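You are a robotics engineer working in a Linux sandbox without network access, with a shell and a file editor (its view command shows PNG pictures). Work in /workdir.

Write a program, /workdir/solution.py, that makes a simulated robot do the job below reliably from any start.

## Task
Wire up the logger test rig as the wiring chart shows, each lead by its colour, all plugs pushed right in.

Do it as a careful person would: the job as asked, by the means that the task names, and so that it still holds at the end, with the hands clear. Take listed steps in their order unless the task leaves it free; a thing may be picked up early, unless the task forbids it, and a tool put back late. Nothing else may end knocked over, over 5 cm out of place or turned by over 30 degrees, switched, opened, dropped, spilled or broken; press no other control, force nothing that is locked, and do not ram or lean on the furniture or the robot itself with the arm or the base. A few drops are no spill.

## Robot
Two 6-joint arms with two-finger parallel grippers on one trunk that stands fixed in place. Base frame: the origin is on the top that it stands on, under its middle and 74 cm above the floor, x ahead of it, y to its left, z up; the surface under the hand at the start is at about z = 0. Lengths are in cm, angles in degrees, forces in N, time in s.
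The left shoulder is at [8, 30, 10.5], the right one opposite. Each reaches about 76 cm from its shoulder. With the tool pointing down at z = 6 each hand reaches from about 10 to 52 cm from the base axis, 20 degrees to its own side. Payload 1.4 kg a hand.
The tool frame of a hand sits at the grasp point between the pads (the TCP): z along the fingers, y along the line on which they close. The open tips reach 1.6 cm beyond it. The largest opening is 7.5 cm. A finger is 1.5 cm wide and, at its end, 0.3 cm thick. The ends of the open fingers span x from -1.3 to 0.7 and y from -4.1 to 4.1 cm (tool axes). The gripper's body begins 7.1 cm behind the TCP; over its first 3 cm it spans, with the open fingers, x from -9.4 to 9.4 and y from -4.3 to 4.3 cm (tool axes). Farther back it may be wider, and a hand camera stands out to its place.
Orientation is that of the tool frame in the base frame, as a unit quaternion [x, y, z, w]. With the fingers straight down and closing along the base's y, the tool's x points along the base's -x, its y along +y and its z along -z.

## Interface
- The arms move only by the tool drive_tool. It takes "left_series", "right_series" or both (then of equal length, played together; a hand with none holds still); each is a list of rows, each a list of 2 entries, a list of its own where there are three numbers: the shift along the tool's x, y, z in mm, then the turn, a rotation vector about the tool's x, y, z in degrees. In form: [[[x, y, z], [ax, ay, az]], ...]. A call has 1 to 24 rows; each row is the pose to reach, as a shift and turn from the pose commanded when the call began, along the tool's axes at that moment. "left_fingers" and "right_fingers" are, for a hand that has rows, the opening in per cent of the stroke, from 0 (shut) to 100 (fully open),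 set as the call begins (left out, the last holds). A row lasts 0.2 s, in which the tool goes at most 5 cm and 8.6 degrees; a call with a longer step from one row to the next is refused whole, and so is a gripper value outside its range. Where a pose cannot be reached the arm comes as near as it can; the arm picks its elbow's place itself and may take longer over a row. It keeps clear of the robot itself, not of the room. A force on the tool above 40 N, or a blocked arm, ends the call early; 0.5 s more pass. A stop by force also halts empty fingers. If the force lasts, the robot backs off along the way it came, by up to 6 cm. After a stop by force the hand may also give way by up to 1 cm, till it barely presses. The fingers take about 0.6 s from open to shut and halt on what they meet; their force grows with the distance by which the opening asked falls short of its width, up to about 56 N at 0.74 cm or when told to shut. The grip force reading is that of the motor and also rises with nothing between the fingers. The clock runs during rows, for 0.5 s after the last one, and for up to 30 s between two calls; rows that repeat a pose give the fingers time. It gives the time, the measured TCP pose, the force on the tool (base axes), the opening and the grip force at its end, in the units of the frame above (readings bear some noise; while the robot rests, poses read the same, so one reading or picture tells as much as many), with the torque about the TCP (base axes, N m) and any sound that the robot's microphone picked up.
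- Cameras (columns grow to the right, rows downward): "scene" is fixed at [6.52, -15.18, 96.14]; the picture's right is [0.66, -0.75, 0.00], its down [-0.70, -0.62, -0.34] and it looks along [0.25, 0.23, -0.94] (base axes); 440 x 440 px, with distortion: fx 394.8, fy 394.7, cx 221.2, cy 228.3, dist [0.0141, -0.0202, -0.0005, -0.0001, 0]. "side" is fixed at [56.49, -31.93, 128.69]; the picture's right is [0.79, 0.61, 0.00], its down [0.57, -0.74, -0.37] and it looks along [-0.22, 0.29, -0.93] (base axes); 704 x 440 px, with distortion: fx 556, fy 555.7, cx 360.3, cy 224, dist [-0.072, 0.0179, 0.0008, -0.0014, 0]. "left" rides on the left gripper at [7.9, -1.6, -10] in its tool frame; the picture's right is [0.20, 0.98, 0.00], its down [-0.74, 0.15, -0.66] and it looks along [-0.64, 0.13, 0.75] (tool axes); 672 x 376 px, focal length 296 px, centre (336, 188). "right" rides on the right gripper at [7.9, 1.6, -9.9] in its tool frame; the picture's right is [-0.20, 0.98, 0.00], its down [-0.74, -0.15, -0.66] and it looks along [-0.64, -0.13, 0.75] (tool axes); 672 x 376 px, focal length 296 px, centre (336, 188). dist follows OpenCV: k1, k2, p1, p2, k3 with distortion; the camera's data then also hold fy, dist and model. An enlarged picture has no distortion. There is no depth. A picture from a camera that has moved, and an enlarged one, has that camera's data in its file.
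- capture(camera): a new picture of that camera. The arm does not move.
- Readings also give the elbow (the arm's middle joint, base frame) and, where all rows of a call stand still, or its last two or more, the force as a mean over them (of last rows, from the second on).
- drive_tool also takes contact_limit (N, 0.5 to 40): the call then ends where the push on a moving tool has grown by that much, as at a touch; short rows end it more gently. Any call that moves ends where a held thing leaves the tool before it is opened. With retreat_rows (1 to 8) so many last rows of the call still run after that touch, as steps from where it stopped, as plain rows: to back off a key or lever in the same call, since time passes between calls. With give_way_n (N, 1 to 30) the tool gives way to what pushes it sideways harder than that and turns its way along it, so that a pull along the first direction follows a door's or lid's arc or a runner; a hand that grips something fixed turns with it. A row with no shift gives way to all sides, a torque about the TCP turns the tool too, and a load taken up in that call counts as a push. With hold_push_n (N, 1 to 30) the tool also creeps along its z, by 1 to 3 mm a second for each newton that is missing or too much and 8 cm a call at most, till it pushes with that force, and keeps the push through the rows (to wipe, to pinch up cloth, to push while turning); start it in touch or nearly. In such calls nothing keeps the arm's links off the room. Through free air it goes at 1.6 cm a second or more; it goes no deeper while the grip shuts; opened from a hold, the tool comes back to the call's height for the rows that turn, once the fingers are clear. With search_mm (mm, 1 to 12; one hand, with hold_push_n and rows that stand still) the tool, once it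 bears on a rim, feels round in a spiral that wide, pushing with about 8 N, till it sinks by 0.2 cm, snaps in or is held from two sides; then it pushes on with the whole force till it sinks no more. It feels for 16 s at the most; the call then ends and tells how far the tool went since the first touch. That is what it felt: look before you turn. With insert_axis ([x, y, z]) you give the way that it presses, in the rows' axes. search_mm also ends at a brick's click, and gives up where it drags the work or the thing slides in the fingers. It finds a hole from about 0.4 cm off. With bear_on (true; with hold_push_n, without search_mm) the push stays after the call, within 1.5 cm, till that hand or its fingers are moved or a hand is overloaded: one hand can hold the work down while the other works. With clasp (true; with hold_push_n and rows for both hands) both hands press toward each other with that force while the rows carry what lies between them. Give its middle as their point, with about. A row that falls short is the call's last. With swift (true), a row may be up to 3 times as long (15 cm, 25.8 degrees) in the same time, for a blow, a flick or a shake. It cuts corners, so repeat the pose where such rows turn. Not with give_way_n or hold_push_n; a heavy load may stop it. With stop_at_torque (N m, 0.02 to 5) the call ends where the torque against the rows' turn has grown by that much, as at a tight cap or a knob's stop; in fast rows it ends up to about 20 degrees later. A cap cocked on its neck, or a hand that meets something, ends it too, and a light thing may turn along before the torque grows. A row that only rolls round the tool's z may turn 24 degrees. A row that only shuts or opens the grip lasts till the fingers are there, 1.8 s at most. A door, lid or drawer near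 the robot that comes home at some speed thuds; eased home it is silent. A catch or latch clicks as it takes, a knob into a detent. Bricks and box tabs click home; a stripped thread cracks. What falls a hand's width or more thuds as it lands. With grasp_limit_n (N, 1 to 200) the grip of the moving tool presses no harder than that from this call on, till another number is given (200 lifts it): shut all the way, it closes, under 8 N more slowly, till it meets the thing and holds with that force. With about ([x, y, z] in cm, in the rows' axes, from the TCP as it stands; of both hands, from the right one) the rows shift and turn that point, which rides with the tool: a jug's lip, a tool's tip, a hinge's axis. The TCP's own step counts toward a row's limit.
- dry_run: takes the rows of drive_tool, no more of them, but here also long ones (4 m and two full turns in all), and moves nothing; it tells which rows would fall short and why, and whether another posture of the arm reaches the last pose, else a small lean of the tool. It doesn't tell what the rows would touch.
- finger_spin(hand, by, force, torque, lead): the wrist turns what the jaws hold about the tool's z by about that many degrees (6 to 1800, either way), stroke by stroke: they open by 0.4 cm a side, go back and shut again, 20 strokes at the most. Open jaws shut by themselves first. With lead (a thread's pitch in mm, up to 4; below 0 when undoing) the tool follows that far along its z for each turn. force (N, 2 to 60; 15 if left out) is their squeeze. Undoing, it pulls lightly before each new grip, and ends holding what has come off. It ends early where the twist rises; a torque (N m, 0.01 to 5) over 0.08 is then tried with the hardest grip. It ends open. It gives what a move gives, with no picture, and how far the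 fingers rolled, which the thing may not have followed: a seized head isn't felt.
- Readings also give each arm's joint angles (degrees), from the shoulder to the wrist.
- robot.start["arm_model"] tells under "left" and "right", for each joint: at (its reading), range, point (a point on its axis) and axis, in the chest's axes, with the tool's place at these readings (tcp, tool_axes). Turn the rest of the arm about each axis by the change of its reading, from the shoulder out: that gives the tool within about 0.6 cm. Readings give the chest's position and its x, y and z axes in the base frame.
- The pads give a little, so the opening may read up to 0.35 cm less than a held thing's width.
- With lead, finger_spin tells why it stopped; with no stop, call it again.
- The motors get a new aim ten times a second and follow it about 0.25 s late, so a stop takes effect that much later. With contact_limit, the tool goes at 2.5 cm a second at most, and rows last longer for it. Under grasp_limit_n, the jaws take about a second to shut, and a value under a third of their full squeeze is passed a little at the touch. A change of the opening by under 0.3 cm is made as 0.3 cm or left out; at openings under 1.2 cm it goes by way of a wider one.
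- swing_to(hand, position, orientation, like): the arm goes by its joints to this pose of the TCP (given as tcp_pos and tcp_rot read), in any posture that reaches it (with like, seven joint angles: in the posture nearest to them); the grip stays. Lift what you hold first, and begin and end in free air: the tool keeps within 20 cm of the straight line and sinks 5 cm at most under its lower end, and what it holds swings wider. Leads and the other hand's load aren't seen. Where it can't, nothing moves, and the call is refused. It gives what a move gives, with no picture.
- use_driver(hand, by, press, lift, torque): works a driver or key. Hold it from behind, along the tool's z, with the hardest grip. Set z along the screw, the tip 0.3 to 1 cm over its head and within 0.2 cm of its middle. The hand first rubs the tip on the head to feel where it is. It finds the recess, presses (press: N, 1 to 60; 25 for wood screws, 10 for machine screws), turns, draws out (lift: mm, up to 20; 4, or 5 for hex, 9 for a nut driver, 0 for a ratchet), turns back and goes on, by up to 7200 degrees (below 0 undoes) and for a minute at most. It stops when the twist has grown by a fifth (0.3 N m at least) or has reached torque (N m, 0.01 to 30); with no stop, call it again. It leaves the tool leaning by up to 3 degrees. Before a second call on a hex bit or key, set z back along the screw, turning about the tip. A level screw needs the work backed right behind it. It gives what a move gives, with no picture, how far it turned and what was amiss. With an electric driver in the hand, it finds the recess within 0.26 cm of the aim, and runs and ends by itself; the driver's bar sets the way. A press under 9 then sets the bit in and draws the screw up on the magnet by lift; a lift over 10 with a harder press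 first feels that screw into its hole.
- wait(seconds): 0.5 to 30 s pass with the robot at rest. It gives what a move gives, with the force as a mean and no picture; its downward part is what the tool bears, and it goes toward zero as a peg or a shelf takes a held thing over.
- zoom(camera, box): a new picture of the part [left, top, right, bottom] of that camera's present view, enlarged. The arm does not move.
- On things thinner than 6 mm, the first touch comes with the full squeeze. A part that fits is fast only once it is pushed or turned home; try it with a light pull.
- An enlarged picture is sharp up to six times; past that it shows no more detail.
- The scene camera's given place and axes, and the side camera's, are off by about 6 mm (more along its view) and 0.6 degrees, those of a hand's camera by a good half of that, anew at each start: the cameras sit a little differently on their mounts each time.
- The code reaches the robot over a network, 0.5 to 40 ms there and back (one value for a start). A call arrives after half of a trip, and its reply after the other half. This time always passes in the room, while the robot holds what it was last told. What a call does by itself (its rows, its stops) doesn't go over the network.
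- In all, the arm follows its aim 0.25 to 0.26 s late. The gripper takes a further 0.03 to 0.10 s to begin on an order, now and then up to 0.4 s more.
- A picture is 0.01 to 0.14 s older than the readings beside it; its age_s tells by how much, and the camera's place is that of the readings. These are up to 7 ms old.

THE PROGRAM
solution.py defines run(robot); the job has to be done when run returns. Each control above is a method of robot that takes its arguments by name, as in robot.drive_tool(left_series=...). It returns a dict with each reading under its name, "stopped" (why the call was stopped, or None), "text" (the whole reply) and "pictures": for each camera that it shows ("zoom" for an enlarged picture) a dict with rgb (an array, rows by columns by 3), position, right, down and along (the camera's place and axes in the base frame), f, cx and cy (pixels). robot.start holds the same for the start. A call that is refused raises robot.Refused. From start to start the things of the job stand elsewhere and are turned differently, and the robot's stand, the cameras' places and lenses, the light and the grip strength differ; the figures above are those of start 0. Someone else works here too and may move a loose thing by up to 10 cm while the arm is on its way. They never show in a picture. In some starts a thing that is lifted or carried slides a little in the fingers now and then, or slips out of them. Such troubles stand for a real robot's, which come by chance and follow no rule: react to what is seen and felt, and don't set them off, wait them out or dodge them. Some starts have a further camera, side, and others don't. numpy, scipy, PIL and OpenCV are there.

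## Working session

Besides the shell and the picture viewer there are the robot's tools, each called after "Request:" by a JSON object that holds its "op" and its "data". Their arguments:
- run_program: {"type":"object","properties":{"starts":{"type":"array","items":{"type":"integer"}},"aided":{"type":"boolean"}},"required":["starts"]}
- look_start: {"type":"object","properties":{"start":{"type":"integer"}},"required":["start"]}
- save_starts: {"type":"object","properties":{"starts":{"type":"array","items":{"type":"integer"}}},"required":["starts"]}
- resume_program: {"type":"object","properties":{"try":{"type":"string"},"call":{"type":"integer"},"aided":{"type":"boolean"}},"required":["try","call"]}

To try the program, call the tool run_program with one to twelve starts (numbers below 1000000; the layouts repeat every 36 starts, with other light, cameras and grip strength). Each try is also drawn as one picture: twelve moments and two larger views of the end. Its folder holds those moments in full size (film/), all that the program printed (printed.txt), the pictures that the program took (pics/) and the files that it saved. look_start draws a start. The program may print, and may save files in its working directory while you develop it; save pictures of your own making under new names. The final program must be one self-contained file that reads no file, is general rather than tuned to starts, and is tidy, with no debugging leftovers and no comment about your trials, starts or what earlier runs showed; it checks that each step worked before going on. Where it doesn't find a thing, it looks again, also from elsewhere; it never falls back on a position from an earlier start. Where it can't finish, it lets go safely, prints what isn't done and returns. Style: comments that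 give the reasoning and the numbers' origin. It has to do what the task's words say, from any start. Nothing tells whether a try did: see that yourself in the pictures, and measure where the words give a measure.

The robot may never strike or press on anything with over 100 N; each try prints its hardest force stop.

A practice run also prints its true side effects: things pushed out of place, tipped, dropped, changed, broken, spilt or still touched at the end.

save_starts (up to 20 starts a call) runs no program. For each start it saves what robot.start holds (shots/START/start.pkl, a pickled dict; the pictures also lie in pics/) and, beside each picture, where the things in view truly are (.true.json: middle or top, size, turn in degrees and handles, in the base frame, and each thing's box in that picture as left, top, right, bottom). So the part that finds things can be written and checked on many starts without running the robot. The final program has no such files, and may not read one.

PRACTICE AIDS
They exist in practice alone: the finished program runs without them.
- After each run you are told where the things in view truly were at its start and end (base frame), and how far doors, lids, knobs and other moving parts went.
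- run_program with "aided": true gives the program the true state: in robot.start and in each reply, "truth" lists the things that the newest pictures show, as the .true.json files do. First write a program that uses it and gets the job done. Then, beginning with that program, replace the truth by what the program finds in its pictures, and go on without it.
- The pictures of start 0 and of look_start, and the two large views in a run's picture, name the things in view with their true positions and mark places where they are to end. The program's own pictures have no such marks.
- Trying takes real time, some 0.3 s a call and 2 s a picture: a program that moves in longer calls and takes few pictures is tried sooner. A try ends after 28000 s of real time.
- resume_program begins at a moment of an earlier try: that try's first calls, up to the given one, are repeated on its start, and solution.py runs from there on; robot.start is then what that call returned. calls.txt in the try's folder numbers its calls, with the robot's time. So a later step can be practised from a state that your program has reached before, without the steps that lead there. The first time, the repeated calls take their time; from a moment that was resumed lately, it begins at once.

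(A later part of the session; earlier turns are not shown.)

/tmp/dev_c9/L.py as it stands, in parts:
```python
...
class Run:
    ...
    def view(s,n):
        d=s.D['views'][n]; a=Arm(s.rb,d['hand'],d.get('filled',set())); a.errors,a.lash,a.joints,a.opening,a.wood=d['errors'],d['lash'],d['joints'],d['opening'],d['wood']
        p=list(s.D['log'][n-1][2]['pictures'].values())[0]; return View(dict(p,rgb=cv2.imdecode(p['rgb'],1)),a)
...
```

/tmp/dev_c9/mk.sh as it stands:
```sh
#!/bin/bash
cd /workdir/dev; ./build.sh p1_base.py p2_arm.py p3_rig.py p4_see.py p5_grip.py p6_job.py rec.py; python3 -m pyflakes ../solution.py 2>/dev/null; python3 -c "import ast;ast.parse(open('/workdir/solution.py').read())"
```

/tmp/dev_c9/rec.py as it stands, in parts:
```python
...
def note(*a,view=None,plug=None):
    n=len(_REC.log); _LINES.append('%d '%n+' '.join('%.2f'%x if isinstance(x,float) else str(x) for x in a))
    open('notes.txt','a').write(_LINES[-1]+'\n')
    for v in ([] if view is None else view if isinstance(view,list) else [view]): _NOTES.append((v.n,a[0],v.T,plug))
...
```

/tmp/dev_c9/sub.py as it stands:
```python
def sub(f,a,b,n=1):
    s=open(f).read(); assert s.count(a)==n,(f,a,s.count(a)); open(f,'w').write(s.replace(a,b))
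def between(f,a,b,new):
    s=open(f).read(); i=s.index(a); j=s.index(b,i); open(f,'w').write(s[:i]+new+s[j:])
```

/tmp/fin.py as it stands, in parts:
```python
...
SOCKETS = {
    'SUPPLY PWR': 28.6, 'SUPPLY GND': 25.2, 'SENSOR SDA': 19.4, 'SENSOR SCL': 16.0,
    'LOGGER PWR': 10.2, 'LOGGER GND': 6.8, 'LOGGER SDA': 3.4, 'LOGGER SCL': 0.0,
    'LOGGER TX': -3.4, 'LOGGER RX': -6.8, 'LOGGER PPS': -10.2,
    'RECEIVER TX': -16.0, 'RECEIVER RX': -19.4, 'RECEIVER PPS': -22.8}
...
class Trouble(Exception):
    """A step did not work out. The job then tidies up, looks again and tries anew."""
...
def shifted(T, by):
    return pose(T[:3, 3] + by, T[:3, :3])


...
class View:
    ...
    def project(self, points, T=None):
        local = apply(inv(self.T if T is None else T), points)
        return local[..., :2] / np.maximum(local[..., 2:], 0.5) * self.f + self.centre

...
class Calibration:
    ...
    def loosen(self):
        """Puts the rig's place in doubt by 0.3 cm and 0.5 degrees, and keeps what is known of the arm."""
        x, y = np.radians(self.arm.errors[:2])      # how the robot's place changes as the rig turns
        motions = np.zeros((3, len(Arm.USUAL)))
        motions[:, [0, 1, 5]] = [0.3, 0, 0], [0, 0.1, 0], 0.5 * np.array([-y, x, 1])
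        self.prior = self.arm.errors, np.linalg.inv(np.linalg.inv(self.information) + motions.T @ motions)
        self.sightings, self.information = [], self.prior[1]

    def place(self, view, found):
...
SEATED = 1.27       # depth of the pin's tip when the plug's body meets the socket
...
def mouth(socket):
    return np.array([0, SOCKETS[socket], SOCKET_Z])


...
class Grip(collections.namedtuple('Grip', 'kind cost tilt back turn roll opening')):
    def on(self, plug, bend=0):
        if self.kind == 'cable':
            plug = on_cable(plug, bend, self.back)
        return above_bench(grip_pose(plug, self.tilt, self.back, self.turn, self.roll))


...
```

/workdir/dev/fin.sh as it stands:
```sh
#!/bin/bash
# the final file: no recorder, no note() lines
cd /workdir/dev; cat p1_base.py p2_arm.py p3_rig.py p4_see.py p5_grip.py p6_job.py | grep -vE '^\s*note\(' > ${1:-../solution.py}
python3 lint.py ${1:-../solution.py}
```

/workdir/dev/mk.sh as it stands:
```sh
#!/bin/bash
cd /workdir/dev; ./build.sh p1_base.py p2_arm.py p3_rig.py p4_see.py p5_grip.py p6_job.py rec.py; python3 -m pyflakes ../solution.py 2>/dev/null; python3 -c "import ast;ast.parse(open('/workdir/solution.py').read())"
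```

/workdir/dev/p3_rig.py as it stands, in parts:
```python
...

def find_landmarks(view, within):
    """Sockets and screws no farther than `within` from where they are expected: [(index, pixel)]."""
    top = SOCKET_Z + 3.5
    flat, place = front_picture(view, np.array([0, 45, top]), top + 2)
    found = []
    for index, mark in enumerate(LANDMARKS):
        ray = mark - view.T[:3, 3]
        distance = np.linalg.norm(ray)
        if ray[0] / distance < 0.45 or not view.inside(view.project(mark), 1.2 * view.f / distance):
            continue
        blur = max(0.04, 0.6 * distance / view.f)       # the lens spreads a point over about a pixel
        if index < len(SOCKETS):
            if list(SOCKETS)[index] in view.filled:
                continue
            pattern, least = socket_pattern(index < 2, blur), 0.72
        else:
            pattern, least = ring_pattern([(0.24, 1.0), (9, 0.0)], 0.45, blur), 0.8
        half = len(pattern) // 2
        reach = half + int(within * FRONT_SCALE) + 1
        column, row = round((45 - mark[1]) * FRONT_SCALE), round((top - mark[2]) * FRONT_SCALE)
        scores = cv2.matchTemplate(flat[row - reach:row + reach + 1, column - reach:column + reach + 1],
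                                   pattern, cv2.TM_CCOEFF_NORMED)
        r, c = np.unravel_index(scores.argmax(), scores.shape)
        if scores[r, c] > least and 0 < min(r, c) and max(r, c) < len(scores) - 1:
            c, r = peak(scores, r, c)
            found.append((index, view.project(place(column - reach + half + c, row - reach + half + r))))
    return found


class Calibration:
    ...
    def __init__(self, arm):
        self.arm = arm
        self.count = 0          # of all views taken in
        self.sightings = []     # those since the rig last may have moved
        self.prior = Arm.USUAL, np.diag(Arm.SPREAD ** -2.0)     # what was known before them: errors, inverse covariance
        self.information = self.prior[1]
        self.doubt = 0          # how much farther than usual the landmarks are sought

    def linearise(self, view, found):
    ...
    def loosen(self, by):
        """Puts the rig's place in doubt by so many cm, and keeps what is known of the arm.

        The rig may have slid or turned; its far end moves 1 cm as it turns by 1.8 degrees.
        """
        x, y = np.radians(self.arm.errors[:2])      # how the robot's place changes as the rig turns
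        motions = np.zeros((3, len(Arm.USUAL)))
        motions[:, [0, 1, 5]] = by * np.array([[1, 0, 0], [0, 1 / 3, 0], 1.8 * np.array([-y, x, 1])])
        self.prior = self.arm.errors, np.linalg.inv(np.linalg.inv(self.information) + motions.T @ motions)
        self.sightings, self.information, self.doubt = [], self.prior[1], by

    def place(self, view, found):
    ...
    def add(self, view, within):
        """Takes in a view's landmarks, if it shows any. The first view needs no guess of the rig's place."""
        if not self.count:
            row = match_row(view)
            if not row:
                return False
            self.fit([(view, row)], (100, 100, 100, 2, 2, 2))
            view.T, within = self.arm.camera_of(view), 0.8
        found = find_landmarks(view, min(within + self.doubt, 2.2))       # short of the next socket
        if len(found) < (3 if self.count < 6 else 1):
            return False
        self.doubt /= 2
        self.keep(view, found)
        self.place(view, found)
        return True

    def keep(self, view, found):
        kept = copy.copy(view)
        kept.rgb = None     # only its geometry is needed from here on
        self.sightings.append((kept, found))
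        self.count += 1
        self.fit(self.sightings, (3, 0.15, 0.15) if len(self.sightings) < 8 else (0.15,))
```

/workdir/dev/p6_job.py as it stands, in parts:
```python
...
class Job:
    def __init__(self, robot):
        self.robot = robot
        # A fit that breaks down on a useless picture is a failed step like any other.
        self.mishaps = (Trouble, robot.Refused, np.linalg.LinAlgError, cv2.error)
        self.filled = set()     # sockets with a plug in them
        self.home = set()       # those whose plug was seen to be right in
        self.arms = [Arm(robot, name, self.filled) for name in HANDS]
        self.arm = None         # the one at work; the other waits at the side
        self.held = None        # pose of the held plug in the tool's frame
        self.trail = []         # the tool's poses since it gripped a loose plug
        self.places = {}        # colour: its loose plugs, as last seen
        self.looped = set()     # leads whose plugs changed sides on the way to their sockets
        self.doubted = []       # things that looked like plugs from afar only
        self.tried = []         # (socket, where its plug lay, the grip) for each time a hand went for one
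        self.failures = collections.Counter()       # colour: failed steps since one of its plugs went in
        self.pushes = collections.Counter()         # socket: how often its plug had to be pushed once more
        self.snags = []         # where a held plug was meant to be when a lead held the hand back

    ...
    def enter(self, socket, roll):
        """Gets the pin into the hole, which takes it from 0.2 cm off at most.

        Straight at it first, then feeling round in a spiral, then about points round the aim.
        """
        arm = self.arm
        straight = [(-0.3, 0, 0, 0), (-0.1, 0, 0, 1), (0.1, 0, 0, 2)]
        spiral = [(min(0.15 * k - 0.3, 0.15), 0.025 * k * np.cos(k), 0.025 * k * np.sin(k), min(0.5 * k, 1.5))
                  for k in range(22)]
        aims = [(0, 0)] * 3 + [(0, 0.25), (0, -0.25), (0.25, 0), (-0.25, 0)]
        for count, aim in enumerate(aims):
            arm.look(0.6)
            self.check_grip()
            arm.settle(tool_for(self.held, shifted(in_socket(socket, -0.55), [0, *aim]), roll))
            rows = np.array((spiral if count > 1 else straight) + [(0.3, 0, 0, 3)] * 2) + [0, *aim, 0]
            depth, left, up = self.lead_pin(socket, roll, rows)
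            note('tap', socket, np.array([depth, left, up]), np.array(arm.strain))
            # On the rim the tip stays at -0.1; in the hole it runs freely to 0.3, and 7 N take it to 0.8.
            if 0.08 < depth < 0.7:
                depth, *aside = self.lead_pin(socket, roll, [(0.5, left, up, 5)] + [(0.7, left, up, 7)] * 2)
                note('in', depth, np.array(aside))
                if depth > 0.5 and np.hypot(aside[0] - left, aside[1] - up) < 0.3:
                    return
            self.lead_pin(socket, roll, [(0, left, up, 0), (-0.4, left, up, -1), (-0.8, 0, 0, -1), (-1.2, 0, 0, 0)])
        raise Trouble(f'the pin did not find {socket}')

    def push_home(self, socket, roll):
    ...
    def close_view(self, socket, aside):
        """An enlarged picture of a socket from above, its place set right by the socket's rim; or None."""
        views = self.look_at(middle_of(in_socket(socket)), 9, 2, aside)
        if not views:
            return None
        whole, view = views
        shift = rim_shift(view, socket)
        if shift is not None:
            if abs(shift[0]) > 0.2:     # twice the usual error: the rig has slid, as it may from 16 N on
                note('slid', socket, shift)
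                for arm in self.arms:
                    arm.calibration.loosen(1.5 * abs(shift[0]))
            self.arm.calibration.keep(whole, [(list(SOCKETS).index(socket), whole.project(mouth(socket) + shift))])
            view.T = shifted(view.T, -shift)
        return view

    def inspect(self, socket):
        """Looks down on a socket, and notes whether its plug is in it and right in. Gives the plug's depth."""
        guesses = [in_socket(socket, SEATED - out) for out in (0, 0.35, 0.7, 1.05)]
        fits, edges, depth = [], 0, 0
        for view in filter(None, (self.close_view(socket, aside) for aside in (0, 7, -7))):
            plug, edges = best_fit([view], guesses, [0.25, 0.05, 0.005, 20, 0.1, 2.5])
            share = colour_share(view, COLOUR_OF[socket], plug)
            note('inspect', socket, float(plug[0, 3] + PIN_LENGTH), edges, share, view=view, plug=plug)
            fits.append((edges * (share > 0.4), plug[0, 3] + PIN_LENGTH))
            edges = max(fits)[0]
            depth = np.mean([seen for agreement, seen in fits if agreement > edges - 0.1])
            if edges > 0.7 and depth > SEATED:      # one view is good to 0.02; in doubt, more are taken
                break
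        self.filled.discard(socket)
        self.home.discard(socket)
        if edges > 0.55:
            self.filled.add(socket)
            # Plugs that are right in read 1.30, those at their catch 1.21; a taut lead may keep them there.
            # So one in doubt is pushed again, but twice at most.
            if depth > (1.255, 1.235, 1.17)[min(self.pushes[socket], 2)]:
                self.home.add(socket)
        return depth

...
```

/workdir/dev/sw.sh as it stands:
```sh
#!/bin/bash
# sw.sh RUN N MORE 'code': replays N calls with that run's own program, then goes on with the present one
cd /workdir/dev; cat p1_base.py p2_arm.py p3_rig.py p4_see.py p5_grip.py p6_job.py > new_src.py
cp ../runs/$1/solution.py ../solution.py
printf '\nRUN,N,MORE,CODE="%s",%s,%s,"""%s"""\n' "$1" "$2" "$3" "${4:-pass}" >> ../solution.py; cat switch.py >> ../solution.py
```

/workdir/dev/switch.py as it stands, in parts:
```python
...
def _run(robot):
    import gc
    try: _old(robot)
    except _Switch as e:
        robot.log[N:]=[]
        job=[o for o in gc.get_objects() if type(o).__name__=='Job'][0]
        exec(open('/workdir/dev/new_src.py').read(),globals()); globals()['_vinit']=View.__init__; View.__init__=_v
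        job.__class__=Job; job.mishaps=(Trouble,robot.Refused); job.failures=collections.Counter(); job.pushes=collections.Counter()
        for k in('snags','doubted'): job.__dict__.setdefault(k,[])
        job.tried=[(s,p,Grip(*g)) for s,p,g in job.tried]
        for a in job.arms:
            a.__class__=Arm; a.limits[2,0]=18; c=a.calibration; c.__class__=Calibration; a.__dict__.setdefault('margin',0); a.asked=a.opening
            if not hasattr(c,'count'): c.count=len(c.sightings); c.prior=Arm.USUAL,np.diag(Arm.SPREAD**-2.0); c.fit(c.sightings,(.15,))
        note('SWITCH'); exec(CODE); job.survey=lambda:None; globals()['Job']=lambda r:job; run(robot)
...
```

View /workdir/dev/v/a.png

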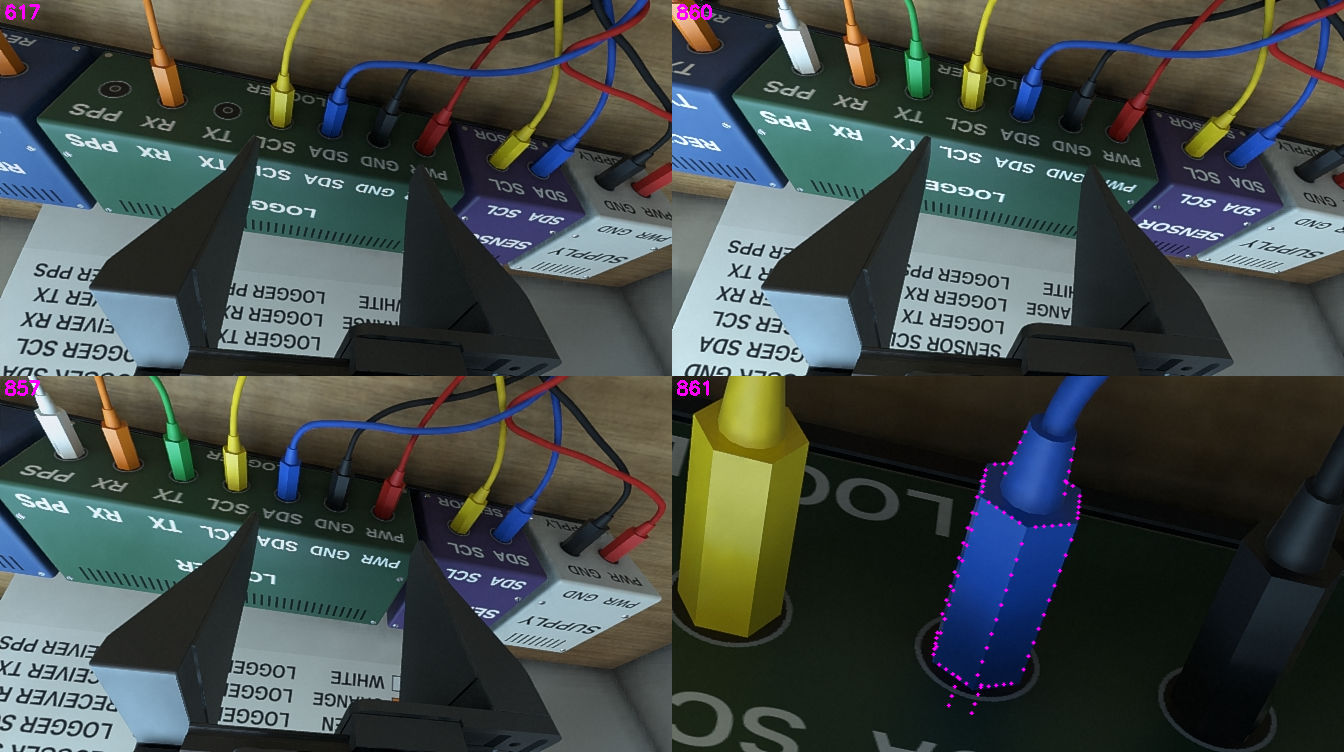

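```bash
cd /workdir/dev; cat > e8.py <<'E'
from sub import sub,between
sub('p3_rig.py',"        self.sightings, self.information, self.doubt = [], self.prior[1], by\n","        self.sightings, self.information = [], self.prior[1]\n")
sub('p3_rig.py',"        self.doubt = 0          # how much farther than usual the landmarks are sought\n","")
sub('p3_rig.py',"find_landmarks(view, min(within + self.doubt, 2.2))       # short of the next socket","find_landmarks(view, within)")
sub('p3_rig.py',"        self.doubt /= 2\n","")
between('p6_job.py',"            if abs(shift[0]) > 0.2:","            view.T = shifted(view.T, -shift)",'''            # The rig may slide from 16 N on. It has if two views in a row are off by twice the usual error.
            self.strays = self.strays + 1 if abs(shift[0]) > 0.2 else 0
            note('slid', self.strays, socket, shift) if self.strays else 0
            if self.strays > 1:
                for arm in self.arms:
                    arm.calibration.loosen(1.5 * abs(shift[0]))
            if self.strays != 1:
                pixel = whole.project(mouth(socket) + shift)
                self.arm.calibration.keep(whole, [(list(SOCKETS).index(socket), pixel)])
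''')
sub('p6_job.py',"""            if edges > 0.7 and depth > SEATED:      # one view is good to 0.02; in doubt, more are taken
""","""            # One view is good to 0.02. In doubt, more are taken.
            if edges > 0.7 and depth > SEATED and not self.strays:
""")
sub('p6_job.py',"""        self.snags = []  ""","""        self.strays = 0         # close views in a row in which a socket was not where it should be
        self.snags = []  """)
sub('p6_job.py',"""        raise Trouble(f'the pin did not find {socket}')
""","""        self.filled.add(socket)     # so that it gets a close look, which tells if the rig has slid
        raise Trouble(f'the pin did not find {socket}')
""")
sub('switch.py',"job.pushes=collections.Counter()","job.pushes=collections.Counter(); job.strays=0")
E
python3 e8.py; ./fin.sh /tmp/fin.py; ./sw.sh 046_start227 302 2000 'job.trail=[]'
```

```text
1964 lines
```

Request:
{"op": "resume_program", "data": {"try": "046_start227", "call": 302, "aided": true}}

```text
start 227: the program ran to its end; ended at 932 s after 583 calls; force stops 0; side effects: none; picture: runs/047_start227/film.png
truly, at the start (base frame, cm): red patch lead middle [29.3, 13.9, 0.3]; red patch plug middle [39.1, 17.8, 0.6], turned -79.0 degrees; red patch plug middle [39.8, 13.8, 0.6], turned -79.0 degrees; black patch lead middle [24.1, 1.5, 0.3]; black patch plug middle [34.4, 0.7, 0.6], turned -100.0 degrees; black patch plug middle [33.7, -2.8, 0.6], turned -109.0 degrees; blue patch lead middle [25.4, 22.0, 0.3]; blue patch plug middle [35.1, 26.1, 0.6], turned -78.0 degrees; blue patch plug middle [35.9, 22.1, 0.6], turned -78.0 degrees; yellow patch lead middle [21.9, 8.6, 0.3]; yellow patch plug middle [33.3, 8.9, 0.6], turned -93.0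 degrees; yellow patch plug middle [30.6, 6.0, 0.6], turned -87.0 degrees; green patch lead middle [27.4, -32.3, 0.3]; green patch plug middle [36.6, -27.2, 0.6], turned -73.0 degrees; green patch plug middle [37.8, -31.1, 0.6], turned -73.0 degrees; orange patch lead middle [28.9, -8.6, 0.4]
truly, at the end (base frame, cm): red patch lead middle [35.6, 19.4, 2.7]; red patch plug middle [44.6, 29.8, 4.6], turned -92.0 degrees; red patch plug middle [43.8, 11.4, 4.6], turned -93.0 degrees; black patch lead middle [36.3, 17.5, 3.4]; black patch plug middle [43.6, 8.0, 4.6], turned -93.0 degrees; black patch plug middle [44.5, 26.4, 4.6], turned -93.0 degrees; blue patch lead middle [35.1, 14.5, 2.8]; blue patch plug middle [44.2, 20.6, 4.6], turned -93.0 degrees; blue patch plug middle [43.4, 4.6, 4.6], turned -93.0 degrees; yellow patch lead middle [34.9, 8.5, 2.5]; yellow patch plug middle [44.0, 17.2, 4.6], turned -93.0 degrees; yellow patch plug middle [43.3, 1.2, 4.6], turned -93.0 degrees; green patch lead middle [34.6, -9.7, 3.2]; green patch plug middle [42.3, -18.2, 4.6], turned -93.0 degrees; green patch plug middle [43.1, -2.2, 4.6], turned -92.0 degrees; orange patch lead middle [32.9, -10.0, 2.3]
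Setback with white: the plug does not come out
All 14 plugs are right in.
```

```bash
cd /workdir/dev; sed -n '/SWITCH/,$p' ../runs/047_start227/notes.txt | grep -E " (slid|inspect|tap|TROUBLE|round)" | sed -e 's/  */ /g' | cut -c1-70 | head -44 | paste -sd'|'; ./sw.sh 046_start227 296 70 'job.attempt(lambda s: job.pull_out("LOGGER PPS",0),"white")'
```

```text
305 slid 1 LOGGER PPS [-1.54 0.26 0. ]|305 inspect LOGGER PPS 1.00 0.81 0.82|308 slid 2 LOGGER PPS [-0.94 -0.22 0. ]|308 inspect LOGGER PPS 0.98 0.71 0.95|311 inspect LOGGER PPS 0.94 0.78 0.99|323 inspect LOGGER PPS 1.27 0.74 0.98|366 tap LOGGER RX [ 0.19 -0. 0.09] 0|376 inspect LOGGER RX 1.32 0.75 1.00|421 tap RECEIVER RX [ 0.28 -0.03 0.1 ] 0|430 inspect RECEIVER RX 1.32 0.83 1.00|482 tap LOGGER TX [ 0.21 -0.02 0.08] 0|491 inspect LOGGER TX 1.33 0.89 1.00|537 tap SENSOR SCL [0.36 0.07 0.07] [-0.1 -0.18 -0.1 0. -0.05 -0.1 ]|546 inspect SENSOR SCL 1.32 0.80 1.00|592 tap LOGGER SCL [0.29 0.05 0.07] [ 0.22 0.14 -0.59 0.2 0. -0.02]|601 inspect LOGGER SCL 1.32 0.86 0.86|645 tap LOGGER SDA [0.32 0.09 0.08] [-0.04 0.08 -0.5 0.2 -0.04 -0.06]|654 inspect LOGGER SDA 1.31 0.82 1.00|701 tap SENSOR SDA [0.33 0.09 0.09] [-0.31 -0.26 0.05 0.12 -0.43 -0.15|711 inspect SENSOR SDA 1.33 0.87 1.00|753 tap LOGGER GND [-0.02 -0.15 0.26] [ 0.21 -0.35 0.14 -0.43 -0.03 -0|762 tap LOGGER GND [0.3 0.07 0.07] [ 0.21 -0.35 0.14 -0.43 -0.03 -0.28|772 inspect LOGGER GND 1.31 0.72 0.96|826 tap SUPPLY GND [0.41 0.04 0.06] 0|835 inspect SUPPLY GND 1.31 0.84 0.96|838 inspect SUPPLY PWR 1.30 0.80 1.00|841 inspect SUPPLY GND 1.32 0.84 0.96|844 inspect SENSOR SDA 1.31 0.85 1.00|847 inspect SENSOR SCL 1.32 0.79 1.00|850 inspect LOGGER PWR 1.29 0.77 1.00|853 inspect LOGGER GND 1.30 0.71 0.95|856 inspect LOGGER SDA 1.29 0.81 1.00|859 inspect LOGGER SCL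 1.31 0.83 0.89|862 inspect LOGGER TX 1.30 0.85 1.00|866 inspect LOGGER RX 1.29 0.74 1.00|869 inspect LOGGER PPS 1.28 0.72 0.98|872 inspect RECEIVER TX 1.28 0.78 0.97|875 inspect RECEIVER RX 1.29 0.80 1.00|878 inspect RECEIVER PPS 1.26 0.79 0.99|881 inspect RECEIVER PPS 1.26 0.80 0.99|884 inspect RECEIVER PPS 1.26 0.69 0.99|884 round 14
```

Request:
{"op": "resume_program", "data": {"try": "046_start227", "call": 296, "aided": true}}

```text
start 227: the program ran to its end; ended at 320 s after 0 calls; force stops 0; side effects: white patch lead b is still touched; picture: runs/048_start227/film.png
truly, at the start (base frame, cm): red patch lead middle [29.3, 13.9, 0.3]; red patch plug middle [39.1, 17.8, 0.6], turned -79.0 degrees; red patch plug middle [39.8, 13.8, 0.6], turned -79.0 degrees; black patch lead middle [24.1, 1.5, 0.3]; black patch plug middle [34.4, 0.7, 0.6], turned -100.0 degrees; black patch plug middle [33.7, -2.8, 0.6], turned -109.0 degrees; blue patch lead middle [25.4, 22.0, 0.3]; blue patch plug middle [35.1, 26.1, 0.6], turned -78.0 degrees; blue patch plug middle [35.9, 22.1, 0.6], turned -78.0 degrees; yellow patch lead middle [21.9, 8.6, 0.3]; yellow patch plug middle [33.3, 8.9, 0.6], turned -93.0 degrees; yellow patch plug middle [30.6, 6.0, 0.6], turned -87.0 degrees; green patch lead middle [27.4, -32.3, 0.3]; green patch plug middle [36.6, -27.2, 0.6], turned -73.0 degrees; green patch plug middle [37.8, -31.1, 0.6], turned -73.0 degrees; orange patch lead middle [28.9, -8.6, 0.4]
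truly, at the end (base frame, cm): red patch lead middle [35.6, 20.5, 2.7]; red patch plug middle [44.7, 29.6, 4.6], turned -90.0 degrees; red patch plug middle [44.5, 11.2, 4.6], turned -91.0 degrees; black patch lead middle [24.1, 1.5, 0.3]; black patch plug middle [34.4, 0.7, 0.6], turned -100.0 degrees; black patch plug middle [33.7, -2.8, 0.6], turned -109.0 degrees; blue patch lead middle [25.4, 22.0, 0.3]; blue patch plug middle [35.1, 26.1, 0.6], turned -78.0 degrees; blue patch plug middle [35.9, 22.1, 0.6], turned -78.0 degrees; yellow patch lead middle [21.9, 8.6, 0.3]; yellow patch plug middle [33.3, 8.9, 0.6], turned -93.0 degrees; yellow patch plug middle [30.6, 6.0, 0.6], turned -87.0 degrees; green patch lead middle [27.4, -32.3, 0.3]; green patch plug middle [36.6, -27.2, 0.6], turned -73.0 degrees; green patch plug middle [37.8, -31.1, 0.6], turned -73.0 degrees; orange patch lead middle [32.8, -14.6, 1.3]
**options))
              ~~~~~~~~~~~~~~~~~~~~~^^^^^^^^^^^^^^^^^^^^^^^^^^^^^^^^^^^^^^^^^^^^
  File "solution.py", line 1985, in call
    r = getattr(s._r, name)(**kw)
  File "solution.py", line 2035, in call
    if Fake.n==N and not Fake.switched: Fake.switched=True; raise _Switch()
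                                                            ^^^^^^^^^^^^^^^
<run_path>._Switch

During handling of the above exception, another exception occurred:

Traceback (most recent call last):
  File "solution.py", line 2002, in run
    _run(rec)
    ~~~~^^^^^
  File "solution.py", line 2026, in _run
    note('SWITCH'); exec(CODE); job.survey=lambda:None; globals()['Job']=lambda r:job; run(robot)
                    ~~~~^^^^^^
  File "<string>", line 1, in <module>
  File "<string>", line 1939, in attempt
  File "<string>", line 1, in <lambda>
NameError: name 'job' is not defined. Did you mean: 'Job'?
```

```bash
cd /workdir/dev; ./sw.sh 046_start227 296 45 'job.attempt(lambda s,job=job: job.pull_out("LOGGER PPS",0),"white")'
```

```text
(no output)
```

Request:
{"op": "resume_program", "data": {"try": "046_start227", "call": 296, "aided": true}}

```text
start 227: the program ran to its end; ended at 399 s after 45 calls; force stops 0; side effects: none; picture: runs/049_start227/film.png
truly, at the start (base frame, cm): red patch lead middle [29.3, 13.9, 0.3]; red patch plug middle [39.1, 17.8, 0.6], turned -79.0 degrees; red patch plug middle [39.8, 13.8, 0.6], turned -79.0 degrees; black patch lead middle [24.1, 1.5, 0.3]; black patch plug middle [34.4, 0.7, 0.6], turned -100.0 degrees; black patch plug middle [33.7, -2.8, 0.6], turned -109.0 degrees; blue patch lead middle [25.4, 22.0, 0.3]; blue patch plug middle [35.1, 26.1, 0.6], turned -78.0 degrees; blue patch plug middle [35.9, 22.1, 0.6], turned -78.0 degrees; yellow patch lead middle [21.9, 8.6, 0.3]; yellow patch plug middle [33.3, 8.9, 0.6], turned -93.0 degrees; yellow patch plug middle [30.6, 6.0, 0.6], turned -87.0 degrees; green patch lead middle [27.4, -32.3, 0.3]; green patch plug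 middle [36.6, -27.2, 0.6], turned -73.0 degrees; green patch plug middle [37.8, -31.1, 0.6], turned -73.0 degrees; orange patch lead middle [28.9, -8.6, 0.4]
truly, at the end (base frame, cm): red patch lead middle [35.6, 20.5, 2.7]; red patch plug middle [44.7, 29.6, 4.6], turned -90.0 degrees; red patch plug middle [44.5, 11.2, 4.6], turned -91.0 degrees; black patch lead middle [24.1, 1.5, 0.3]; black patch plug middle [34.4, 0.7, 0.6], turned -100.0 degrees; black patch plug middle [33.7, -2.8, 0.6], turned -109.0 degrees; blue patch lead middle [25.4, 22.0, 0.3]; blue patch plug middle [35.1, 26.1, 0.6], turned -78.0 degrees; blue patch plug middle [35.9, 22.1, 0.6], turned -78.0 degrees; yellow patch lead middle [21.9, 8.6, 0.3]; yellow patch plug middle [33.3, 8.9, 0.6], turned -93.0 degrees; yellow patch plug middle [30.6, 6.0, 0.6], turned -87.0 degrees; green patch lead middle [27.4, -32.3, 0.3]; green patch plug middle [36.6, -27.2, 0.6], turned -73.0 degrees; green patch plug middle [37.8, -31.1, 0.6], turned -73.0 degrees; orange patch lead middle [32.8, -14.6, 1.3]
Setback with white: the plug does not come out

  File "solution.py", line 2002, in run
    _run(rec)
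    ~~~~^^^^^
  File "solution.py", line 2026, in _run
    note('SWITCH'); exec(CODE); job.survey=lambda:None; globals()['Job']=lambda r:job; run(robot)
                                                                                       ~~~^^^^^^^
  File "<string>", line 1980, in run
  File "<string>", line 1968, in run
  File "<string>", line 1963, in wire
  File "<string>", line 1939, in attempt
  File "<string>", line 1934, in advance
  File "<string>", line 1904, in place_plug
  File "<string>", line 1572, in take_hold
  File "<string>", line 437, in fingers
  File "<string>", line 380, in play
  File "solution.py", line 1985, in call
    r = getattr(s._r, name)(**kw)
  File "solution.py", line 2038, in call
    if Fake.n>N+MORE: raise SystemError('enough')
                      ^^^^^^^^^^^^^^^^^^^^^^^^^^^
SystemError: enough
```

```bash
cd /workdir/dev; sed -n '/SWITCH/,$p' ../runs/049_start227/notes.txt | sed -e 's/  */ /g' | cut -c1-70 | head -24 | paste -sd'|'
```

```text
296 SWITCH|297 pull 5 0.84 1.05|298 pull 8 0.79 1.05|299 pull 11 0.79 1.05|301 TROUBLE white the plug does not come out|306 inspect LOGGER PPS 0.98 0.79 0.98|309 inspect LOGGER PPS 0.97 0.78 0.98|312 inspect LOGGER PPS 0.98 0.72 0.98|317 push (9, 11, 14, 14, 10, 8) [ 1.57 -0.03 0.2 ] snap |318 push (11, 14, 14, 10, 8) [ 1.56 -0.05 0.2 ] |319 push (6, 3, 1, 0) [1.36 0.01 0.08] |324 inspect LOGGER PPS 1.33 0.76 0.99|327 find orange [(1.54, [-4.9, -7.7]), (0.78, [-2.2, -16.7])]|339 study orange [-6.07 -8.15 0.58] 23.81 0.02 0.94 1.00|339 way True 0.00 [0. 0. 0.] [-0.54 -0.24 1. ]|339 plan LOGGER RX right plugging [35. 1.8 0. -8. 2.6] 0 cost 0.13 0.9|341 memory 474 cpu 46.59
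```

```bash
cd /workdir/dev; ./mk.sh; mkdir -p old/c14; cp p?_*.py old/c14/
```

```text
(no output)
```

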